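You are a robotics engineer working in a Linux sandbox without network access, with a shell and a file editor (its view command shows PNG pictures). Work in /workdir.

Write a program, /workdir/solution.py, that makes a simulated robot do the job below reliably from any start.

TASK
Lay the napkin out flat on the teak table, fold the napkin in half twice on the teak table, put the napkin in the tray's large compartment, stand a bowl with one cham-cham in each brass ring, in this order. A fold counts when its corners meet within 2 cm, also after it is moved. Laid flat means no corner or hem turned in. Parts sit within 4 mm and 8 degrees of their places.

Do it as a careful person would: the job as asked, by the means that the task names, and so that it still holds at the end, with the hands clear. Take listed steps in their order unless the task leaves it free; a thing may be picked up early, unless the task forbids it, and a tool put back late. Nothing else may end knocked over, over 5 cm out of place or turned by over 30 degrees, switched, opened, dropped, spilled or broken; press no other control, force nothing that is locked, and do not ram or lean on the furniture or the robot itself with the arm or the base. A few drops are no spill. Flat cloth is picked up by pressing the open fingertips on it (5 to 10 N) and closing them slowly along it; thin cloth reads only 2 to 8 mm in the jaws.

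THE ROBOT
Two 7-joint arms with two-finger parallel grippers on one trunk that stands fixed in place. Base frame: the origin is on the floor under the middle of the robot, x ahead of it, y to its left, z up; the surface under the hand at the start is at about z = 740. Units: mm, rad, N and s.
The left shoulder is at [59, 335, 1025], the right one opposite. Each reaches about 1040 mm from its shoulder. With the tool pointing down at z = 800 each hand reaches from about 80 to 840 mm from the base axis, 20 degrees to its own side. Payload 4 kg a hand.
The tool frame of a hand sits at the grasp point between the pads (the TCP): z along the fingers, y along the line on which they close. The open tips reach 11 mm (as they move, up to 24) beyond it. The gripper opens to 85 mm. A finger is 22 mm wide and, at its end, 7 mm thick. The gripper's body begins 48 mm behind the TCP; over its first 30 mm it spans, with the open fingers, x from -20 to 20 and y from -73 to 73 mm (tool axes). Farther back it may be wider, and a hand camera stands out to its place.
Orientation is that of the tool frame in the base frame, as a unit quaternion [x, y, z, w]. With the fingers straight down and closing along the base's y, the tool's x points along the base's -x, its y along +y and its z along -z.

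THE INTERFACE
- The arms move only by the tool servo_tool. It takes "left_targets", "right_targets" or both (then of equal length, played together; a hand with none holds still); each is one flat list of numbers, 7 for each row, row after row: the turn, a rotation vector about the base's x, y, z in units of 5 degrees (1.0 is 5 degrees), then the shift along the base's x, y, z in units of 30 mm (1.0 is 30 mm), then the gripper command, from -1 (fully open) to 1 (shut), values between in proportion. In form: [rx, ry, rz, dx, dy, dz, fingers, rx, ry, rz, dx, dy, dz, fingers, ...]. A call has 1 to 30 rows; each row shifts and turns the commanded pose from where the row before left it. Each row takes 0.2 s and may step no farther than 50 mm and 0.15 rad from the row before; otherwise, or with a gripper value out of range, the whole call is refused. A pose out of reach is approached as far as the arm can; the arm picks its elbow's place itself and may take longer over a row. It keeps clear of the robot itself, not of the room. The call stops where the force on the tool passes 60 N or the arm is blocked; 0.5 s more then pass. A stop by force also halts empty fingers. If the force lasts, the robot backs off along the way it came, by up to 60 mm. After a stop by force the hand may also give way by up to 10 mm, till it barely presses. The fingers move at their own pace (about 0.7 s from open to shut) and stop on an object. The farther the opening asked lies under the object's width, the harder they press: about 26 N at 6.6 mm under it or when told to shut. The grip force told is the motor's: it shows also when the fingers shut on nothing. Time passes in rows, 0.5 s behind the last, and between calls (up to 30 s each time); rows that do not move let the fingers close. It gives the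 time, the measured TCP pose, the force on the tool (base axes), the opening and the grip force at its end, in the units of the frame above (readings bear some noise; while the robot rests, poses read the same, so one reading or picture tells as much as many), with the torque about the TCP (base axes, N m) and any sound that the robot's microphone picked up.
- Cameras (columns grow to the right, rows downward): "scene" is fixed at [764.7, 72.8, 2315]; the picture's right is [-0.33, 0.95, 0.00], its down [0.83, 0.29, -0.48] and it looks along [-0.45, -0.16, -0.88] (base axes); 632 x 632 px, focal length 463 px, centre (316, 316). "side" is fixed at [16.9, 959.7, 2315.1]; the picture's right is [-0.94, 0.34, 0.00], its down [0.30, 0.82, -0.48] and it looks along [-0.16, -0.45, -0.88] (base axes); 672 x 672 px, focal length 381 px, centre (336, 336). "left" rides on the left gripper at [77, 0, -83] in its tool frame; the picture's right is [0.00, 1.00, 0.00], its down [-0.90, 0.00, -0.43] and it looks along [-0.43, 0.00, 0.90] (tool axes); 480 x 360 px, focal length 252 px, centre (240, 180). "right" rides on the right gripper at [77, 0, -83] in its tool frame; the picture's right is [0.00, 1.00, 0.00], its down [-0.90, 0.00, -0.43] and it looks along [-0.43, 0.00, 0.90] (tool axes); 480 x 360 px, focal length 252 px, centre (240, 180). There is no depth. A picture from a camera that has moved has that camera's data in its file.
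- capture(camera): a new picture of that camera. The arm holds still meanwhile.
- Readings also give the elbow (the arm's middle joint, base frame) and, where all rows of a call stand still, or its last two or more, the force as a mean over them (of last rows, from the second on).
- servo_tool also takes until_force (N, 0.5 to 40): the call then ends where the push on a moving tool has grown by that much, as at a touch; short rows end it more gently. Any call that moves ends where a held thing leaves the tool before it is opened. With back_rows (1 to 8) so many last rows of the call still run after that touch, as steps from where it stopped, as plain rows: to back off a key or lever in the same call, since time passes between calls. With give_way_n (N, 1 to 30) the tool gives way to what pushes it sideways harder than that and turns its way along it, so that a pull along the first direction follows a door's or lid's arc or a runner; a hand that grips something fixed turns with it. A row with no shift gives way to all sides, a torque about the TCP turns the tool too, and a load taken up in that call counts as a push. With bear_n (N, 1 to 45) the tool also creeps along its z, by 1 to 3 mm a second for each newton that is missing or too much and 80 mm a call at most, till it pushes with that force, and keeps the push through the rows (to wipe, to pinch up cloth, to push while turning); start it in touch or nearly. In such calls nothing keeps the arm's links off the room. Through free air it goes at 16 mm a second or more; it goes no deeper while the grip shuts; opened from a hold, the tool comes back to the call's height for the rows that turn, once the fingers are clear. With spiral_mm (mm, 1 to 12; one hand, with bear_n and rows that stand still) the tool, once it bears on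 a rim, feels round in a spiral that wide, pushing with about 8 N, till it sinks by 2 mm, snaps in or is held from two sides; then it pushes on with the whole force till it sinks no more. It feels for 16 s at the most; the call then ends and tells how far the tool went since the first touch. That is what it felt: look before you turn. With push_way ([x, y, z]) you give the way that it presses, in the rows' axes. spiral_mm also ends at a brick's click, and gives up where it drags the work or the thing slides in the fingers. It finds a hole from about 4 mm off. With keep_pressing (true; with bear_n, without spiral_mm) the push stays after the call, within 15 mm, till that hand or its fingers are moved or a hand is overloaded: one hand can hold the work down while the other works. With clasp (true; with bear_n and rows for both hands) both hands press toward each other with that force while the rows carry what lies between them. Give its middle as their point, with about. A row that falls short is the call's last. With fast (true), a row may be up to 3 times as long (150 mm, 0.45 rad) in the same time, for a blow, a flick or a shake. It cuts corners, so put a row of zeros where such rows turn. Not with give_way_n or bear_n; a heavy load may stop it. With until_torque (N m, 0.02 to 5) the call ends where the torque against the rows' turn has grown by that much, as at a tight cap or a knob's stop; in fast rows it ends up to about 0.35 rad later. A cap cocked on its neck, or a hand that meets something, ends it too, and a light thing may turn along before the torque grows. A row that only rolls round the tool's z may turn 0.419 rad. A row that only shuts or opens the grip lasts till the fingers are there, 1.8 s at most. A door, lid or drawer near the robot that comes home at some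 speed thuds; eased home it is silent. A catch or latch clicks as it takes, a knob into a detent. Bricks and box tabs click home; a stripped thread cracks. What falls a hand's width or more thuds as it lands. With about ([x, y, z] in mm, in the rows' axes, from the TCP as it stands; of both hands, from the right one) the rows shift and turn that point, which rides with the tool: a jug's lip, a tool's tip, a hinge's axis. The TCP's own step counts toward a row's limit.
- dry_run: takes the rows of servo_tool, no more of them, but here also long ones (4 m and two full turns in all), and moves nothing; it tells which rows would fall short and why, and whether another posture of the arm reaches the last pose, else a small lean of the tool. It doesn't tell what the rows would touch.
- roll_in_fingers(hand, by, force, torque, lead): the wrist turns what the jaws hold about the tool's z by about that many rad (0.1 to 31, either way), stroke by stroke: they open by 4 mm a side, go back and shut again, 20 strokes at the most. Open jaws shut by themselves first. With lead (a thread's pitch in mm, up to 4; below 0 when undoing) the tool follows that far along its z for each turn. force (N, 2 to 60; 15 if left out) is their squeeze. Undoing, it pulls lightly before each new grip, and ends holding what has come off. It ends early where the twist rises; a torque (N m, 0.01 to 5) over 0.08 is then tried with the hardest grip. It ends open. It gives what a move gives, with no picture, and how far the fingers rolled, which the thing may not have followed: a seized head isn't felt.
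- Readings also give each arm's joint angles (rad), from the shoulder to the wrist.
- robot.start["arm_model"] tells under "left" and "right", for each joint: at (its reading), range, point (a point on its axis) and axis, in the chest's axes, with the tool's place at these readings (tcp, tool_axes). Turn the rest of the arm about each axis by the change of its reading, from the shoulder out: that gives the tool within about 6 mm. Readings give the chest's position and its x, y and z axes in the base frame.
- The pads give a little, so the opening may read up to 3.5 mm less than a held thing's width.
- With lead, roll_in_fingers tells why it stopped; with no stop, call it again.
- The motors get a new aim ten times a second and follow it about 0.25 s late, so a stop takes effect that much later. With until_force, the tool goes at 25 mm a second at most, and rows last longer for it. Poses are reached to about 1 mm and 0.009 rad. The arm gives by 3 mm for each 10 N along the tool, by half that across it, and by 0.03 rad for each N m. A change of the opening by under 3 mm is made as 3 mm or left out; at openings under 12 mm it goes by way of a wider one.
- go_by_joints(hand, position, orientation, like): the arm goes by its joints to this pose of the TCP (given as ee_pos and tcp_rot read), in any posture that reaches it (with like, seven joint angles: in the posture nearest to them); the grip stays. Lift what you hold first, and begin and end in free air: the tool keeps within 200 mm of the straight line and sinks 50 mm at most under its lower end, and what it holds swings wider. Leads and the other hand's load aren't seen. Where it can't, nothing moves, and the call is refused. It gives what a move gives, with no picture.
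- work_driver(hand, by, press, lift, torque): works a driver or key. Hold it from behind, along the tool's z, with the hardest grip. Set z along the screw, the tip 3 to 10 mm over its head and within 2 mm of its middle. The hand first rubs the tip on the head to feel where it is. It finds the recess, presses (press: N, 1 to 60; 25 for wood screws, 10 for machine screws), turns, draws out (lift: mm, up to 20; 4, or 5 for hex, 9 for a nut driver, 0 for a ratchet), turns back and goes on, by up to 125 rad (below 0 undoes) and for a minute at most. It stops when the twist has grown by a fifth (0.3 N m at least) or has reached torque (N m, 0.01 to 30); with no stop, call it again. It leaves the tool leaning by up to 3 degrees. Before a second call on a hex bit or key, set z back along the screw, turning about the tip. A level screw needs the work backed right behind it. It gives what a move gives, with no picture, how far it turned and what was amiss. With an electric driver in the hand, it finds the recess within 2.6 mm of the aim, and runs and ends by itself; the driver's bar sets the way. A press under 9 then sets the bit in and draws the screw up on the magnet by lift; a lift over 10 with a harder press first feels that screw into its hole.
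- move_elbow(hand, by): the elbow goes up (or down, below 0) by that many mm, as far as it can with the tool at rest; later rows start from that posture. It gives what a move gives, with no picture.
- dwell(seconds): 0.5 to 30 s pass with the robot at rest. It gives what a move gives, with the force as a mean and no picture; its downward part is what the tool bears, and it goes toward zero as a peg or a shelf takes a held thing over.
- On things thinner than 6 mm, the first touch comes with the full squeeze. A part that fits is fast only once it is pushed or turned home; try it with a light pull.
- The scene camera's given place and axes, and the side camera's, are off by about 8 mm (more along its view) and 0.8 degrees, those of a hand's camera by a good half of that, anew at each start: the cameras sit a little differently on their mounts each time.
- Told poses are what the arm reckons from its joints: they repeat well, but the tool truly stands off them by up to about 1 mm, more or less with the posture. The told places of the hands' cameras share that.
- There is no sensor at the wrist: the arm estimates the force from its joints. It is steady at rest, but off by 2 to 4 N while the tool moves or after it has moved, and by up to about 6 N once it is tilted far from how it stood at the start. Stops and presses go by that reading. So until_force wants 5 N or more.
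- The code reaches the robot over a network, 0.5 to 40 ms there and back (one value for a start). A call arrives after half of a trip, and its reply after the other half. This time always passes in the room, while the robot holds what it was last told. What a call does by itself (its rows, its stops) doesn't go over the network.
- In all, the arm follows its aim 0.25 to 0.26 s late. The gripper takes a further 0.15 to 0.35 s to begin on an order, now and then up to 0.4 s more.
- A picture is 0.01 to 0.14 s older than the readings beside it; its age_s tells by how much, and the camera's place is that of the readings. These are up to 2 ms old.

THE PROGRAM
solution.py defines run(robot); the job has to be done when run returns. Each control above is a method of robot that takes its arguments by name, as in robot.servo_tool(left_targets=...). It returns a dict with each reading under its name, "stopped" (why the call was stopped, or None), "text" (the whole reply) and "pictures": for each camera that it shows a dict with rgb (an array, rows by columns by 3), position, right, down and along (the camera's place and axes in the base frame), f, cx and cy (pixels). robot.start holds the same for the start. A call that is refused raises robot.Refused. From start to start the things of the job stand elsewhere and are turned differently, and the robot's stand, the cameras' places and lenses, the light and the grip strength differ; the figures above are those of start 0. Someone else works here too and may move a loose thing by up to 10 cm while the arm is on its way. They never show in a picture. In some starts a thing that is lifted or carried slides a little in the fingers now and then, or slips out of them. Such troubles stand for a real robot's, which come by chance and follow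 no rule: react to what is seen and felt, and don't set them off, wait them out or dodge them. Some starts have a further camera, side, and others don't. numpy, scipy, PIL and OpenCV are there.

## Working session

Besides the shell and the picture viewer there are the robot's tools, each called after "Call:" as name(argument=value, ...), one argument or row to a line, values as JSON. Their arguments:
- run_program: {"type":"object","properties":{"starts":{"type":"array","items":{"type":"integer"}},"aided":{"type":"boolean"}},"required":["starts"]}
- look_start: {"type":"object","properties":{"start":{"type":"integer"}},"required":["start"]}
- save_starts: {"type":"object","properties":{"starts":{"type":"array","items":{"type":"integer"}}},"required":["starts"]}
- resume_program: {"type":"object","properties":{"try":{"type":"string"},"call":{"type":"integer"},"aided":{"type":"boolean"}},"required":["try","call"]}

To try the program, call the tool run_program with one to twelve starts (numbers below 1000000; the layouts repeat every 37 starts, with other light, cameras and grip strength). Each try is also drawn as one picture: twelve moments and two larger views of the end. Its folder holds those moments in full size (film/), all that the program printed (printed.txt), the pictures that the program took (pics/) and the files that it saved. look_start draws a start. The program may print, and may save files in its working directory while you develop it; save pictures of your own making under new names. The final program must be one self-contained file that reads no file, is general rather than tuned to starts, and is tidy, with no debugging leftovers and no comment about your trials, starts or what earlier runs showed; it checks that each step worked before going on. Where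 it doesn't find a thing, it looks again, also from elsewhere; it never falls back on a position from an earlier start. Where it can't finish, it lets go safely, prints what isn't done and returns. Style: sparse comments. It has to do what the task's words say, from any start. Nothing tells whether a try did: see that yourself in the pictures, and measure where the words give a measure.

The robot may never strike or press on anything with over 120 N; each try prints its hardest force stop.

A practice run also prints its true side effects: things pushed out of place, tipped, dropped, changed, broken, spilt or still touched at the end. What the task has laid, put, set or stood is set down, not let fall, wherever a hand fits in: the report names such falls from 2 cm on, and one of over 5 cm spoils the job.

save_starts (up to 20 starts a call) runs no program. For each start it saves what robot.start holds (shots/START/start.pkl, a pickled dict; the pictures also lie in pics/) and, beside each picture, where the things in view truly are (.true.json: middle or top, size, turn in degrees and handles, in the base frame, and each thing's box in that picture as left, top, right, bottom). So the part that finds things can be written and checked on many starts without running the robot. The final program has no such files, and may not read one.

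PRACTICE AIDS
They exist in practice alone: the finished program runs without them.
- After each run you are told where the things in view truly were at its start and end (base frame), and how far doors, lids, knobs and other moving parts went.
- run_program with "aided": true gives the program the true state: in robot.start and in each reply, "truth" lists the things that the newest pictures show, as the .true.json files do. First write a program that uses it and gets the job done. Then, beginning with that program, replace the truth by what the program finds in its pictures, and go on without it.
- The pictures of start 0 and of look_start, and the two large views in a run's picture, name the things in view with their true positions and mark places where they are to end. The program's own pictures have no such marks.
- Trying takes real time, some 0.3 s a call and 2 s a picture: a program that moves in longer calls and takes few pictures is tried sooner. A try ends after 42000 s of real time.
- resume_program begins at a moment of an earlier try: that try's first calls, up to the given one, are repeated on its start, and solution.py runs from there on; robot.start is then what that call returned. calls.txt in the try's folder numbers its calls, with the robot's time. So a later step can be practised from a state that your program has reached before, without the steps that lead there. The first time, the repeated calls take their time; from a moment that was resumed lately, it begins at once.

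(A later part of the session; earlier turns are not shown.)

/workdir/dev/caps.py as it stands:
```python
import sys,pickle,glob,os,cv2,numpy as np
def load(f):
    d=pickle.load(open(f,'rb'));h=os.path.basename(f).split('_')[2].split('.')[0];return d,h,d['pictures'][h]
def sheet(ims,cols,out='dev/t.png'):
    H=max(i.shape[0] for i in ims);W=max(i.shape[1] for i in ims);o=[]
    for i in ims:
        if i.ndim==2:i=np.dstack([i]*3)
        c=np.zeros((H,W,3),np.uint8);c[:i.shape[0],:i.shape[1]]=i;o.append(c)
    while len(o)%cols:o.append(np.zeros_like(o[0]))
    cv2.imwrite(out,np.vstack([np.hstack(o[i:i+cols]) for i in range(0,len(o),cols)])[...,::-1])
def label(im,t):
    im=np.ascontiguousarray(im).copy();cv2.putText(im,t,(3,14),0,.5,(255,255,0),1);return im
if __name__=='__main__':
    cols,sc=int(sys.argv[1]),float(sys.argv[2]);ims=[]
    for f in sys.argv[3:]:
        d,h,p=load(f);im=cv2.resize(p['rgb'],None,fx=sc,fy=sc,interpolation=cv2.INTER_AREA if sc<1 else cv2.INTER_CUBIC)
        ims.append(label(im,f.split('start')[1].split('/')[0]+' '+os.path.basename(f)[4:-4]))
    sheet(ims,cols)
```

Call:
run_program(
  starts=[485,486,491,495,496,497,498,499,500,501,505,507],
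  aided=true,
)

```text
start 485: the program ran to its end; ended at 246 s after 148 calls; force stops 0; side effects: none; picture: runs/047_start485/film.png
truly, at the start (base frame, mm): napkin middle [547.0, -13.0, 762.0], its own corners [[648.0, -47.0, 741.0], [593.0, 40.0, 741.0], [534.0, 83.0, 744.0], [469.0, -113.0, 741.0]], 24% lying open; teak table top [583.0, -42.0, 740.0], turned 90.0 degrees; tray's large compartment top [534.0, -350.0, 744.0], turned 90.0 degrees; steel katori bowl middle [406.0, 364.0, 754.0], turned -136.0 degrees; coconut cham-cham middle [624.0, 197.0, 755.0], turned 152.0 degrees; steel katori bowl middle [365.0, 187.0, 754.0], turned -142.0 degrees; coconut cham-cham middle [598.0, 149.0, 755.0], turned 152.0 degrees; sweets plate middle [611.0, 173.0, 748.0], turned 62.0 degrees; teal tray middle [483.0, -350.0, 749.0], turned -90.0 degrees
truly, at the end (base frame, mm): napkin middle [508.0, -104.0, 746.0], its own corners [[615.0, -51.0, 741.0], [585.0, -32.0, 741.0], [480.0, 14.0, 741.0], [469.0, -74.0, 741.0]], 32% lying open; teak table top [583.0, -42.0, 740.0], turned 90.0 degrees; tray's large compartment top [534.0, -351.0, 744.0], turned 91.0 degrees; steel katori bowl middle [381.0, -401.0, 758.0], turned -136.0 degrees; coconut cham-cham middle [381.0, -302.0, 758.0], turned 152.0 degrees; steel katori bowl middle [380.0, -302.0, 758.0], turned -140.0 degrees; coconut cham-cham middle [382.0, -401.0, 758.0], turned 150.0 degrees; burner body middle [505.0, 675.0, 754.0], turned -90.0 degrees; large brass crown middle [505.0, 555.0, 747.0], turned -90.0 degrees; teal tray middle [483.0, -352.0, 749.0], turned -89.0 degrees; chrome bezel middle [615.0, 522.0, 743.0], turned -90.0 degrees
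Trying again: the napkin does not lie as it should
Not done: the napkin is not folded twice and in the tray

start 486: the program ran to its end; ended at 385 s after 217 calls; force stops 0; side effects: none; picture: runs/047_start486/film.png
truly, at the start (base frame, mm): napkin middle [584.0, -41.0, 767.0], its own corners [[670.0, -98.0, 741.0], [621.0, 8.0, 740.0], [587.0, 56.0, 741.0], [490.0, -125.0, 741.0]], 25% lying open; tray's large compartment top [584.0, -350.0, 744.0], turned 90.0 degrees; steel katori bowl middle [400.0, 357.0, 754.0], turned -154.0 degrees; coconut cham-cham middle [680.0, 244.0, 755.0], turned -168.0 degrees; steel katori bowl middle [526.0, 177.0, 754.0], turned -108.0 degrees; coconut cham-cham middle [692.0, 191.0, 755.0], turned -168.0 degrees; teal tray middle [533.0, -350.0, 749.0], turned -90.0 degrees; sweets plate middle [686.0, 217.0, 748.0], turned 102.0 degrees
truly, at the end (base frame, mm): napkin middle [585.0, -351.0, 748.0], its own corners [[661.0, -280.0, 745.0], [672.0, -294.0, 746.0], [665.0, -272.0, 750.0], [646.0, -283.0, 746.0]], 27% lying open; teak table top [633.0, -42.0, 740.0], turned 90.0 degrees; tray's large compartment top [584.0, -350.0, 744.0], turned 90.0 degrees; steel katori bowl middle [431.0, -400.0, 758.0], turned -155.0 degrees; coconut cham-cham middle [433.0, -401.0, 758.0], turned -160.0 degrees; steel katori bowl middle [431.0, -299.0, 758.0], turned -109.0 degrees; coconut cham-cham middle [432.0, -301.0, 758.0], turned -170.0 degrees; burner body middle [555.0, 675.0, 754.0], turned -90.0 degrees; large brass crown middle [555.0, 555.0, 747.0], turned -90.0 degrees

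start 491: the program ran to its end; ended at 398 s after 227 calls; force stops 0; side effects: none; picture: runs/047_start491/film.png
truly, at the start (base frame, mm): napkin middle [405.0, -20.0, 762.0], its own corners [[484.0, -97.0, 741.0], [465.0, 8.0, 741.0], [429.0, 71.0, 746.0], [280.0, -63.0, 741.0]], 28% lying open; teak table top [533.0, -42.0, 740.0], turned 90.0 degrees; tray's large compartment top [484.0, -350.0, 744.0], turned 90.0 degrees; steel katori bowl middle [297.0, 330.0, 754.0], turned 173.0 degrees; coconut cham-cham middle [468.0, 271.0, 755.0], turned -164.0 degrees; steel katori bowl middle [323.0, 212.0, 754.0], turned -163.0 degrees; coconut cham-cham middle [484.0, 219.0, 755.0], turned -164.0 degrees; sweets plate middle [476.0, 245.0, 748.0], turned 106.0 degrees; teal tray middle [433.0, -350.0, 749.0], turned -90.0 degrees; chrome bezel middle [565.0, 522.0, 743.0], turned -90.0 degrees; large brass crown middle [455.0, 555.0, 747.0], turned -90.0 degrees; stove knob middle [655.0, 525.0, 751.0], turned -55.0 degrees
truly, at the end (base frame, mm): napkin middle [414.0, -59.0, 742.0], its own corners [[499.0, 97.0, 744.0], [497.0, -212.0, 761.0], [473.0, -211.0, 750.0], [464.0, 91.0, 743.0]], 56% lying open; teak table top [533.0, -42.0, 740.0], turned 90.0 degrees; tray's large compartment top [484.0, -350.0, 744.0], turned 90.0 degrees; steel katori bowl middle [330.0, -401.0, 758.0], turned 169.0 degrees; coconut cham-cham middle [331.0, -404.0, 758.0], turned -164.0 degrees; steel katori bowl middle [331.0, -300.0, 758.0], turned -166.0 degrees; coconut cham-cham middle [332.0, -303.0, 758.0], turned -164.0 degrees; burner body middle [455.0, 675.0, 754.0], turned -90.0 degrees; large brass crown middle [455.0, 555.0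, 747.0], turned -90.0 degrees; chrome bezel middle [565.0, 522.0, 743.0], turned -90.0 degrees; teal tray middle [433.0, -350.0, 749.0], turned -90.0 degrees; blue spill dish middle [602.0, 650.0, 747.0], turned -90.0 degrees; table stove middle [535.0, 860.0, 775.0], turned -90.0 degrees
Trying again: the napkin does not lie as it should
Not done: the napkin is not folded twice and in the tray

start 495: the program ran to its end; ended at 262 s after 158 calls; force stops 0; side effects: none; picture: runs/047_start495/film.png
truly, at the start (base frame, mm): napkin middle [571.0, -71.0, 767.0], its own corners [[672.0, -90.0, 741.0], [613.0, -1.0, 741.0], [531.0, 29.0, 741.0], [501.0, -179.0, 741.0]], 24% lying open; teak table top [633.0, -42.0, 740.0], turned 90.0 degrees; tray's large compartment top [584.0, -350.0, 744.0], turned 90.0 degrees; steel katori bowl middle [500.0, 355.0, 754.0], turned 147.0 degrees; coconut cham-cham middle [698.0, 214.0, 755.0], turned -176.0 degrees; steel katori bowl middle [408.0, 214.0, 754.0], turned 35.0 degrees; coconut cham-cham middle [702.0, 159.0, 755.0], turned -176.0 degrees; sweets plate middle [700.0, 186.0, 748.0], turned 94.0 degrees; teal tray middle [533.0, -350.0, 749.0], turned -90.0 degrees; large brass crown middle [555.0, 555.0, 747.0], turned -90.0 degrees; chrome bezel middle [665.0, 522.0, 743.0], turned -90.0 degrees
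truly, at the end (base frame, mm): napkin middle [575.0, -112.0, 745.0], its own corners [[673.0, -55.0, 741.0], [656.0, -49.0, 741.0], [591.0, 1.0, 741.0], [573.0, -45.0, 741.0]], 30% lying open; teak table top [633.0, -42.0, 740.0], turned 90.0 degrees; tray's large compartment top [584.0, -350.0, 744.0], turned 90.0 degrees; steel katori bowl middle [431.0, -400.0, 758.0], turned 147.0 degrees; coconut cham-cham middle [432.0, -300.0, 758.0], turned -173.0 degrees; steel katori bowl middle [431.0, -300.0, 758.0], turned 35.0 degrees; coconut cham-cham middle [433.0, -401.0, 758.0], turned -165.0 degrees; burner body middle [555.0, 675.0, 754.0], turned -90.0 degrees; large brass crown middle [555.0, 555.0, 747.0], turned -90.0 degrees
Trying again: the napkin does not lie as it should
Not done: the napkin is not folded twice and in the tray

start 496: the program ran to its end; ended at 305 s after 184 calls; force stops 0; side effects: none; picture: runs/047_start496/film.png
truly, at the start (base frame, mm): napkin middle [474.0, -76.0, 761.0], its own corners [[569.0, -85.0, 741.0], [531.0, -5.0, 741.0], [454.0, 48.0, 741.0], [374.0, -171.0, 741.0]], 32% lying open; teak table top [583.0, -42.0, 740.0], turned 90.0 degrees; tray's large compartment top [534.0, -350.0, 744.0], turned 90.0 degrees; steel katori bowl middle [443.0, 371.0, 754.0], turned -106.0 degrees; coconut cham-cham middle [600.0, 161.0, 755.0], turned -173.0 degrees; steel katori bowl middle [372.0, 208.0, 754.0], turned -78.0 degrees; coconut cham-cham middle [607.0, 106.0, 755.0], turned -173.0 degrees; sweets plate middle [604.0, 134.0, 748.0], turned 97.0 degrees; teal tray middle [483.0, -350.0, 749.0], turned -90.0 degrees; chrome bezel middle [615.0, 522.0, 743.0], turned -90.0 degrees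; large brass crown middle [505.0, 555.0, 747.0], turned -90.0 degrees
truly, at the end (base frame, mm): napkin middle [540.0, -354.0, 748.0], its own corners [[618.0, -284.0, 745.0], [610.0, -285.0, 748.0], [610.0, -273.0, 745.0], [609.0, -274.0, 745.0]], 26% lying open; teak table top [583.0, -42.0, 740.0], turned 90.0 degrees; tray's large compartment top [534.0, -350.0, 744.0], turned 90.0 degrees; steel katori bowl middle [381.0, -401.0, 758.0], turned -111.0 degrees; coconut cham-cham middle [381.0, -299.0, 758.0], turned -172.0 degrees; steel katori bowl middle [381.0, -301.0, 758.0], turned -82.0 degrees; coconut cham-cham middle [382.0, -399.0, 758.0], turned -161.0 degrees; burner body middle [505.0, 675.0, 754.0], turned -90.0 degrees; large brass crown middle [505.0, 555.0, 747.0], turned -90.0 degrees; teal tray middle [483.0, -351.0, 749.0], turned -90.0 degrees; chrome bezel middle [615.0, 522.0, 743.0], turned -90.0 degrees

start 497: the program ran to its end; ended at 426 s after 265 calls; force stops 0; side effects: none; picture: runs/047_start497/film.png
truly, at the start (base frame, mm): napkin middle [612.0, -25.0, 766.0], its own corners [[711.0, -35.0, 741.0], [630.0, 43.0, 741.0], [583.0, 67.0, 741.0], [544.0, -122.0, 741.0]], 22% lying open; teak table top [683.0, 8.0, 740.0], turned 90.0 degrees; tray's large compartment top [634.0, -300.0, 744.0], turned 90.0 degrees; steel katori bowl middle [502.0, 352.0, 754.0], turned -169.0 degrees; coconut cham-cham middle [660.0, 222.0, 755.0], turned 180.0 degrees; steel katori bowl middle [510.0, 217.0, 754.0], turned 167.0 degrees; coconut cham-cham middle [660.0, 167.0, 755.0], turned 180.0 degrees; teal tray middle [583.0, -300.0, 749.0], turned -90.0 degrees; sweets plate middle [660.0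, 195.0, 748.0], turned 90.0 degrees
truly, at the end (base frame, mm): napkin middle [529.0, -13.0, 742.0], its own corners [[600.0, 155.0, 741.0], [621.0, -162.0, 741.0], [589.0, -175.0, 741.0], [594.0, 137.0, 743.0]], 53% lying open; teak table top [683.0, 8.0, 740.0], turned 90.0 degrees; tray's large compartment top [634.0, -300.0, 744.0], turned 90.0 degrees; steel katori bowl middle [502.0, 351.0, 754.0], turned -169.0 degrees; coconut cham-cham middle [513.0, 216.0, 754.0], turned 180.0 degrees; steel katori bowl middle [510.0, 217.0, 754.0], turned 167.0 degrees; coconut cham-cham middle [503.0, 350.0, 754.0], turned 180.0 degrees; large brass crown middle [605.0, 605.0, 747.0], turned -90.0 degrees; burner body middle [605.0, 725.0, 754.0], turned -90.0 degrees
Trying again: the napkin does not lie as it should
Not done: the napkin is not folded twice and in the tray
Trying again: there is no free place for a bowl
Trying again: there is no free place for a bowl
Trying again: there is no free place for a bowl
Trying again: there is no free place for a bowl
Trying again: there is no free place for a bowl
Trying again: there is no free place for a bowl
Trying again: there is no free place for a bowl
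Trying again: there is no free place for a bowl
Not done: the bowls are not in the rings with a cham-cham each

start 498: the program ran to its end; ended at 350 s after 211 calls; force stops 0; side effects: none; picture: runs/047_start498/film.png
truly, at the start (base frame, mm): napkin middle [582.0, -7.0, 764.0], its own corners [[679.0, -40.0, 741.0], [610.0, 35.0, 741.0], [558.0, 74.0, 741.0], [515.0, -112.0, 741.0]], 23% lying open; teak table top [683.0, 8.0, 740.0], turned 90.0 degrees; tray's large compartment top [634.0, -300.0, 744.0], turned 90.0 degrees; steel katori bowl middle [413.0, 373.0, 754.0], turned 125.0 degrees; coconut cham-cham middle [702.0, 252.0, 755.0], turned 159.0 degrees; steel katori bowl middle [457.0, 210.0, 754.0], turned -55.0 degrees; coconut cham-cham middle [683.0, 201.0, 755.0], turned 159.0 degrees; sweets plate middle [693.0, 226.0, 748.0], turned 69.0 degrees; teal tray middle [583.0, -300.0, 749.0], turned -90.0 degrees
truly, at the end (base frame, mm): napkin middle [596.0, -25.0, 741.0], its own corners [[750.0, -187.0, 741.0], [732.0, 106.0, 741.0], [445.0, 137.0, 742.0], [435.0, -177.0, 741.0]], 100% lying open; teak table top [683.0, 8.0, 740.0], turned 90.0 degrees; tray's large compartment top [634.0, -300.0, 744.0], turned 90.0 degrees; steel katori bowl middle [481.0, -350.0, 758.0], turned 110.0 degrees; coconut cham-cham middle [481.0, -352.0, 758.0], turned 146.0 degrees; steel katori bowl middle [481.0, -249.0, 758.0], turned -56.0 degrees; coconut cham-cham middle [482.0, -251.0, 758.0], turned 161.0 degrees; large brass crown middle [605.0, 605.0, 747.0], turned -90.0 degrees; burner body middle [605.0, 725.0, 754.0], turned -90.0 degrees
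Trying again: enough
Not done: the napkin is not folded twice and in the tray

start 499: the program ran to its end; ended at 307 s after 179 calls; force stops 0; side effects: none; picture: runs/047_start499/film.png
truly, at the start (base frame, mm): napkin middle [515.0, -58.0, 765.0], its own corners [[599.0, -121.0, 741.0], [576.0, -14.0, 741.0], [524.0, 41.0, 741.0], [418.0, -140.0, 741.0]], 24% lying open; teak table top [633.0, -92.0, 740.0], turned 90.0 degrees; tray's large compartment top [584.0, -400.0, 744.0], turned 90.0 degrees; steel katori bowl middle [522.0, 254.0, 754.0], turned 144.0 degrees; coconut cham-cham middle [668.0, 134.0, 755.0], turned 179.0 degrees; steel katori bowl middle [396.0, 127.0, 754.0], turned 117.0 degrees; coconut cham-cham middle [666.0, 80.0, 755.0], turned 179.0 degrees; sweets plate middle [667.0, 107.0, 748.0], turned 89.0 degrees; teal tray middle [533.0, -400.0, 749.0], turned -90.0 degrees
truly, at the end (base frame, mm): napkin middle [572.0, -160.0, 748.0], its own corners [[587.0, -75.0, 741.0], [662.0, -113.0, 747.0], [662.0, -100.0, 757.0], [565.0, -57.0, 752.0]], 28% lying open; teak table top [633.0, -92.0, 740.0], turned 90.0 degrees; tray's large compartment top [584.0, -400.0, 744.0], turned 90.0 degrees; steel katori bowl middle [431.0, -449.0, 758.0], turned 143.0 degrees; coconut cham-cham middle [434.0, -348.0, 759.0], turned 180.0 degrees; steel katori bowl middle [433.0, -349.0, 759.0], turned 118.0 degrees; coconut cham-cham middle [432.0, -449.0, 758.0], turned -171.0 degrees; burner body middle [555.0, 625.0, 754.0], turned -90.0 degrees; large brass crown middle [555.0, 505.0, 747.0], turned -90.0 degrees; teal tray middle [533.0, -400.0, 749.0], turned -90.0 degrees
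Trying again: the napkin does not lie as it should
Not done: the napkin is not folded twice and in the tray

start 500: the program ran to its end; ended at 335 s after 190 calls; force stops 0; side effects: none; picture: runs/047_start500/film.png
truly, at the start (base frame, mm): napkin middle [559.0, -109.0, 763.0], its own corners [[634.0, -182.0, 741.0], [607.0, -82.0, 741.0], [571.0, -17.0, 743.0], [463.0, -194.0, 741.0]], 25% lying open; teak table top [633.0, -92.0, 740.0], turned 90.0 degrees; tray's large compartment top [584.0, -400.0, 744.0], turned 90.0 degrees; steel katori bowl middle [416.0, 303.0, 754.0], turned -110.0 degrees; coconut cham-cham middle [559.0, 235.0, 755.0], turned -170.0 degrees; steel katori bowl middle [421.0, 146.0, 754.0], turned 10.0 degrees; coconut cham-cham middle [569.0, 181.0, 755.0], turned -170.0 degrees; sweets plate middle [564.0, 208.0, 748.0], turned 100.0 degrees; teal tray middle [533.0, -400.0, 749.0], turned -90.0 degrees; large brass crown middle [555.0, 505.0, 747.0], turned -90.0 degrees; chrome bezel middle [665.0, 472.0, 743.0], turned -90.0 degrees
truly, at the end (base frame, mm): napkin middle [492.0, -109.0, 742.0], its own corners [[561.0, 60.0, 741.0], [572.0, -250.0, 752.0], [550.0, -275.0, 742.0], [566.0, 35.0, 742.0]], 51% lying open; teak table top [633.0, -92.0, 740.0], turned 90.0 degrees; tray's large compartment top [584.0, -400.0, 744.0], turned 90.0 degrees; steel katori bowl middle [430.0, -451.0, 758.0], turned -113.0 degrees; coconut cham-cham middle [432.0, -351.0, 758.0], turned -165.0 degrees; steel katori bowl middle [430.0, -351.0, 758.0], turned 12.0 degrees; coconut cham-cham middle [431.0, -451.0, 758.0], turned -170.0 degrees; burner body middle [555.0, 625.0, 754.0], turned -90.0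 degrees; large brass crown middle [555.0, 505.0, 747.0], turned -90.0 degrees; teal tray middle [533.0, -400.0, 749.0], turned -90.0 degrees
Trying again: the napkin does not lie as it should
Not done: the napkin is not folded twice and in the tray

start 501: the program ran to its end; ended at 385 s after 222 calls; force stops 1, the hardest at 106 N; side effects: none; picture: runs/047_start501/film.png
truly, at the start (base frame, mm): napkin middle [434.0, -92.0, 766.0], its own corners [[528.0, -145.0, 741.0], [476.0, -56.0, 741.0], [436.0, 20.0, 741.0], [331.0, -172.0, 741.0]], 27% lying open; teak table top [483.0, -92.0, 740.0], turned 90.0 degrees; tray's large compartment top [434.0, -400.0, 744.0], turned 90.0 degrees; steel katori bowl middle [350.0, 220.0, 754.0], turned -6.0 degrees; coconut cham-cham middle [542.0, 121.0, 755.0], turned 163.0 degrees; steel katori bowl middle [331.0, 114.0, 754.0], turned -77.0 degrees; coconut cham-cham middle [525.0, 69.0, 755.0], turned 163.0 degrees; teal tray middle [383.0, -400.0, 749.0], turned -90.0 degrees; sweets plate middle [534.0, 95.0, 748.0], turned 73.0 degrees
truly, at the end (base frame, mm): napkin middle [422.0, -155.0, 744.0], its own corners [[586.0, -7.0, 741.0], [288.0, -33.0, 741.0], [309.0, -275.0, 741.0], [515.0, -256.0, 741.0]], 83% lying open; teak table top [483.0, -92.0, 740.0], turned 90.0 degrees; tray's large compartment top [434.0, -400.0, 744.0], turned 90.0 degrees; steel katori bowl middle [280.0, -451.0, 758.0], turned -6.0 degrees; coconut cham-cham middle [281.0, -350.0, 758.0], turned 169.0 degrees; steel katori bowl middle [281.0, -351.0, 758.0], turned -76.0 degrees; coconut cham-cham middle [282.0, -449.0, 758.0], turned 168.0 degrees; burner body middle [405.0, 625.0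, 754.0], turned -90.0 degrees; large brass crown middle [405.0, 505.0, 747.0], turned -90.0 degrees; table stove middle [485.0, 810.0, 775.0], turned -90.0 degrees; teal tray middle [383.0, -400.0, 749.0], turned -90.0 degrees; blue spill dish middle [552.0, 600.0, 747.0], turned -90.0 degrees; chrome bezel middle [515.0, 472.0, 743.0], turned -90.0 degrees; stove knob middle [605.0, 475.0, 751.0], turned -55.0 degrees
Trying again: stopped in row 22 (right hand): the force on the tool passed its limit at 106 N (the readings are from after the stop); the commanded pose is now the measured one
Trying again: enough
Not done: the napkin is not folded twice and in the tray

start 505: the program ran to its end; ended at 284 s after 167 calls; force stops 0; side effects: none; picture: runs/047_start505/film.png
truly, at the start (base frame, mm): napkin middle [441.0, 28.0, 766.0], its own corners [[538.0, -2.0, 741.0], [544.0, 89.0, 741.0], [428.0, 117.0, 743.0], [348.0, -55.0, 741.0]], 24% lying open; teak table top [533.0, 58.0, 740.0], turned 90.0 degrees; tray's large compartment top [484.0, -250.0, 744.0], turned 90.0 degrees; steel katori bowl middle [320.0, 456.0, 754.0], turned -166.0 degrees; coconut cham-cham middle [458.0, 383.0, 755.0], turned -169.0 degrees; steel katori bowl middle [306.0, 279.0, 754.0], turned 11.0 degrees; coconut cham-cham middle [468.0, 329.0, 755.0], turned -169.0 degrees; sweets plate middle [463.0, 356.0, 748.0], turned 101.0 degrees; teal tray middle [433.0, -250.0, 749.0], turned -90.0 degrees; chrome bezel middle [565.0, 622.0, 743.0], turned -90.0 degrees; large brass crown middle [455.0, 655.0, 747.0], turned -90.0 degrees; stove knob middle [655.0, 625.0, 751.0], turned -55.0 degrees
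truly, at the end (base frame, mm): napkin middle [410.0, 43.0, 742.0], its own corners [[475.0, -128.0, 741.0], [479.0, -103.0, 744.0], [463.0, 205.0, 742.0], [503.0, 188.0, 741.0]], 52% lying open; teak table top [533.0, 58.0, 740.0], turned 90.0 degrees; tray's large compartment top [484.0, -250.0, 744.0], turned 90.0 degrees; steel katori bowl middle [330.0, -299.0, 758.0], turned -168.0 degrees; coconut cham-cham middle [331.0, -299.0, 758.0], turned -170.0 degrees; steel katori bowl middle [330.0, -200.0, 758.0], turned 14.0 degrees; coconut cham-cham middle [331.0, -200.0, 758.0], turned -165.0 degrees; large brass crown middle [455.0, 655.0, 747.0], turned -90.0 degrees; burner body middle [455.0, 775.0, 754.0], turned -90.0 degrees; chrome bezel middle [565.0, 622.0, 743.0], turned -90.0 degrees; sweets plate middle [463.0, 356.0, 748.0], turned 101.0 degrees; blue spill dish middle [602.0, 750.0, 747.0], turned -90.0 degrees
Trying again: the napkin does not lie as it should
Not done: the napkin is not folded twice and in the tray

start 507: the program ran to its end; ended at 330 s after 197 calls; force stops 0; side effects: none; picture: runs/047_start507/film.png
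truly, at the start (base frame, mm): napkin middle [363.0, 1.0, 761.0], its own corners [[443.0, -56.0, 741.0], [416.0, 40.0, 741.0], [382.0, 106.0, 741.0], [249.0, -44.0, 741.0]], 22% lying open; teak table top [483.0, 8.0, 740.0], turned 90.0 degrees; tray's large compartment top [434.0, -300.0, 744.0], turned 90.0 degrees; steel katori bowl middle [334.0, 393.0, 754.0], turned 144.0 degrees; coconut cham-cham middle [540.0, 262.0, 755.0], turned -142.0 degrees; steel katori bowl middle [334.0, 260.0, 754.0], turned 175.0 degrees; coconut cham-cham middle [574.0, 219.0, 755.0], turned -142.0 degrees; teal tray middle [383.0, -300.0, 749.0], turned -90.0 degrees; sweets plate middle [557.0, 240.0, 748.0], turned 128.0 degrees
truly, at the end (base frame, mm): napkin middle [449.0, -7.0, 743.0], its own corners [[305.0, -150.0, 741.0], [615.0, -135.0, 741.0], [572.0, 29.0, 750.0], [308.0, 140.0, 741.0]], 82% lying open; teak table top [483.0, 8.0, 740.0], turned 90.0 degrees; tray's large compartment top [434.0, -300.0, 744.0], turned 90.0 degrees; steel katori bowl middle [280.0, -349.0, 758.0], turned -173.0 degrees; coconut cham-cham middle [282.0, -249.0, 758.0], turned -143.0 degrees; steel katori bowl middle [279.0, -250.0, 758.0], turned 176.0 degrees; coconut cham-cham middle [280.0, -347.0, 758.0], turned -101.0 degrees; large brass crown middle [405.0, 605.0, 747.0], turned -90.0 degrees; burner body middle [405.0, 725.0, 754.0], turned -90.0 degrees; chrome bezel middle [515.0, 572.0, 743.0], turned -90.0 degrees; blue spill dish middle [552.0, 700.0, 747.0], turned -90.0 degrees; stove knob middle [605.0, 575.0, 751.0], turned -55.0 degrees; table stove middle [485.0, 910.0, 775.0], turned -90.0 degrees; teal tray middle [383.0, -300.0, 749.0], turned -90.0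 degrees
Trying again: the pinch missed the cloth
Trying again: enough
Not done: the napkin is not folded twice and in the tray
```

```bash
cd /workdir
python3 dev/cl.py 8 200 runs/047_start4{85,86,91,95,96,97}
```

```text
(no output)
```

View /workdir/dev/t.png

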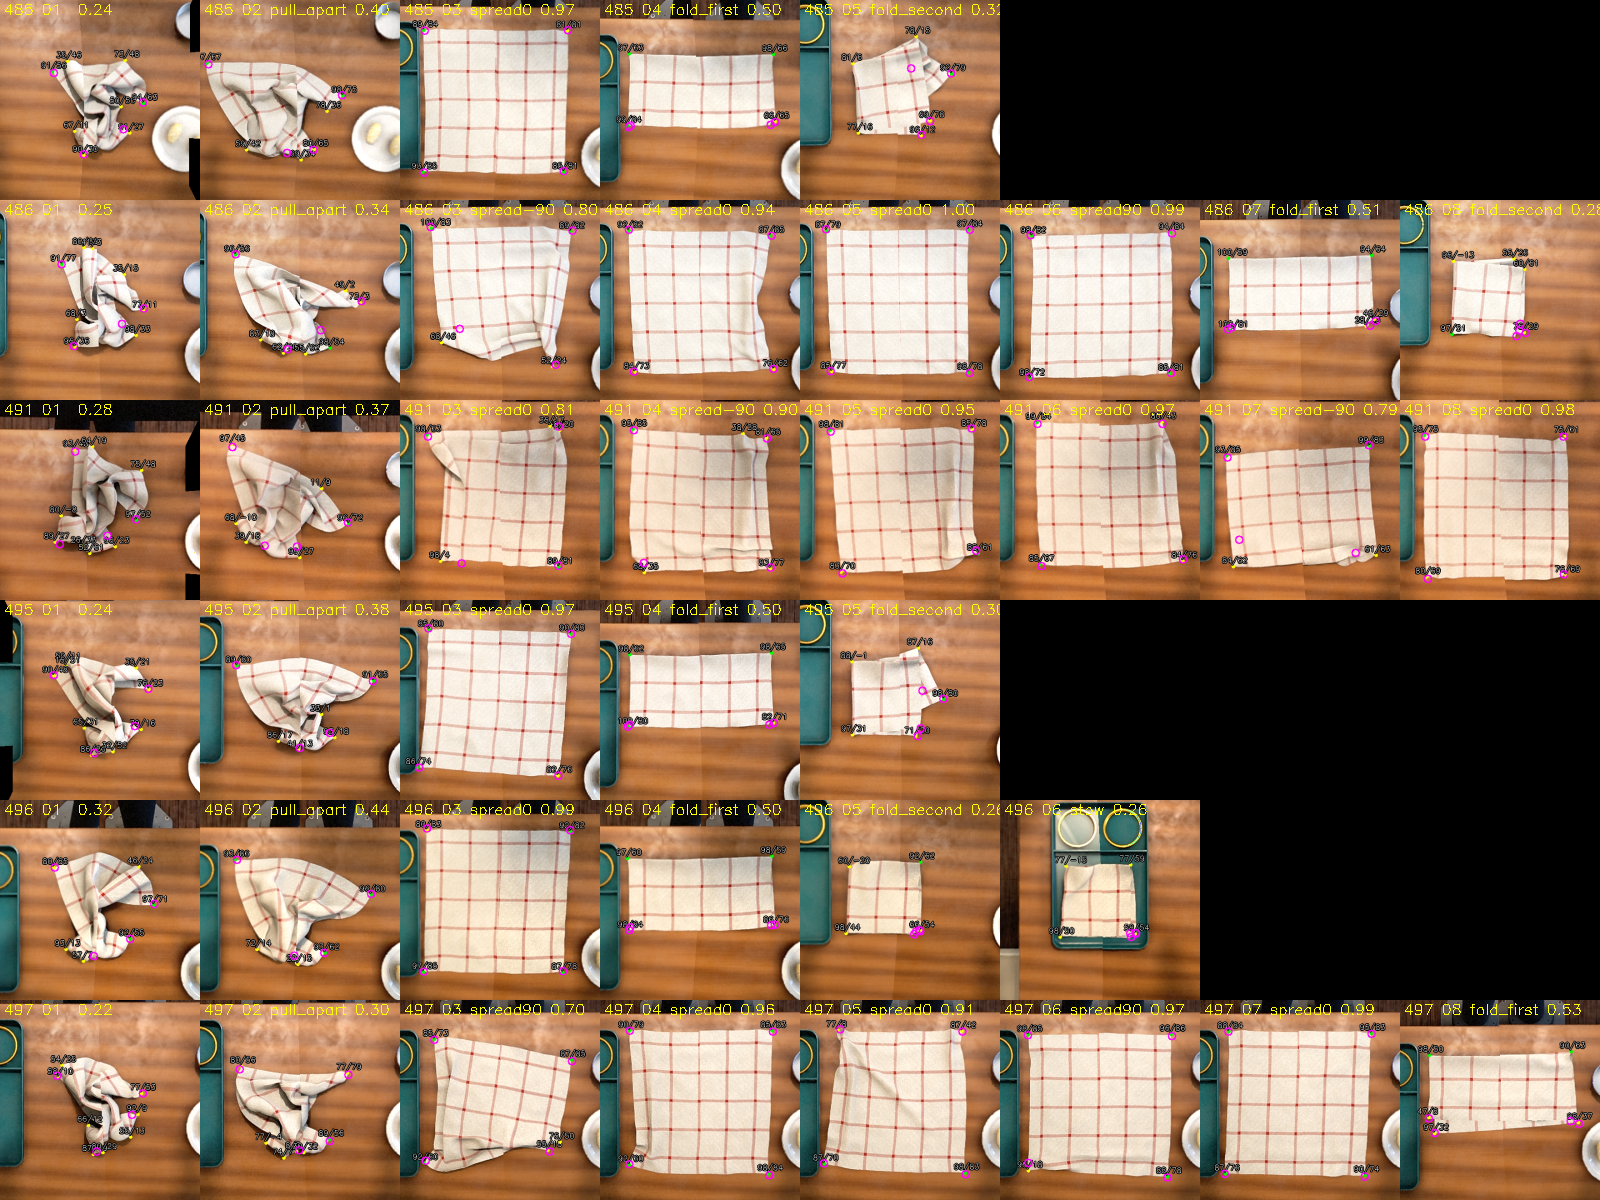

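```bash
cd /workdir && ls dev runs | head -120 && wc -l dev/p?.py
```

```text
dev:
ba.pkl
ba.py
base0.py
base1.py
base2.py
caps.py
cl.py
e1.py
e10.py
e11.py
e2.py
e3.py
e4.py
e5.py
e6.py
e7.py
e8.py
e9.py
emb.py
fc.py
keys0.py
m0.png
m20.png
mk.sh
mont.py
n.png
off
off.py
p1.py
p1n.py
p2.py
p3.py
p4.py
p4_020.py
p4_028.py
p4_033.py
res.sh
rv.py
s1.py
states.py
t.png
t1.png
t1.py
t10.py
t11.py
t12.py
t13.py
t14.py
t15.py
t16.py
t17.py
t18.py
t2.py
t3.py
t4.py
t5.py
t6.py
t7.py
t8.py
t9.py
tail.py
tile.py
vt.py
x1.py
x10.py
x11.py
x2.py
x3.py
x4.py
x5.py
x6.py
x7.py
x8.py
x9.py

runs:
003_start0
004_start0
004_start37
006_start0
006_start111
006_start148
006_start185
006_start222
006_start259
006_start296
006_start333
006_start37
006_start370
006_start407
006_start74
007_start0
007_start111
007_start185
007_start37
008_start0
009_start0
009_start111
009_start148
009_start185
009_start37
009_start74
010_start148
011_start148
012_start148
013_start148
014_start148
015_start148
016_start1
016_start11
016_start13
016_start2
016_start21
016_start22
016_start23
016_start25
016_start3
016_start33
016_start7
  385 dev/p1.py
  173 dev/p2.py
  358 dev/p3.py
  403 dev/p4.py
 1319 total
```

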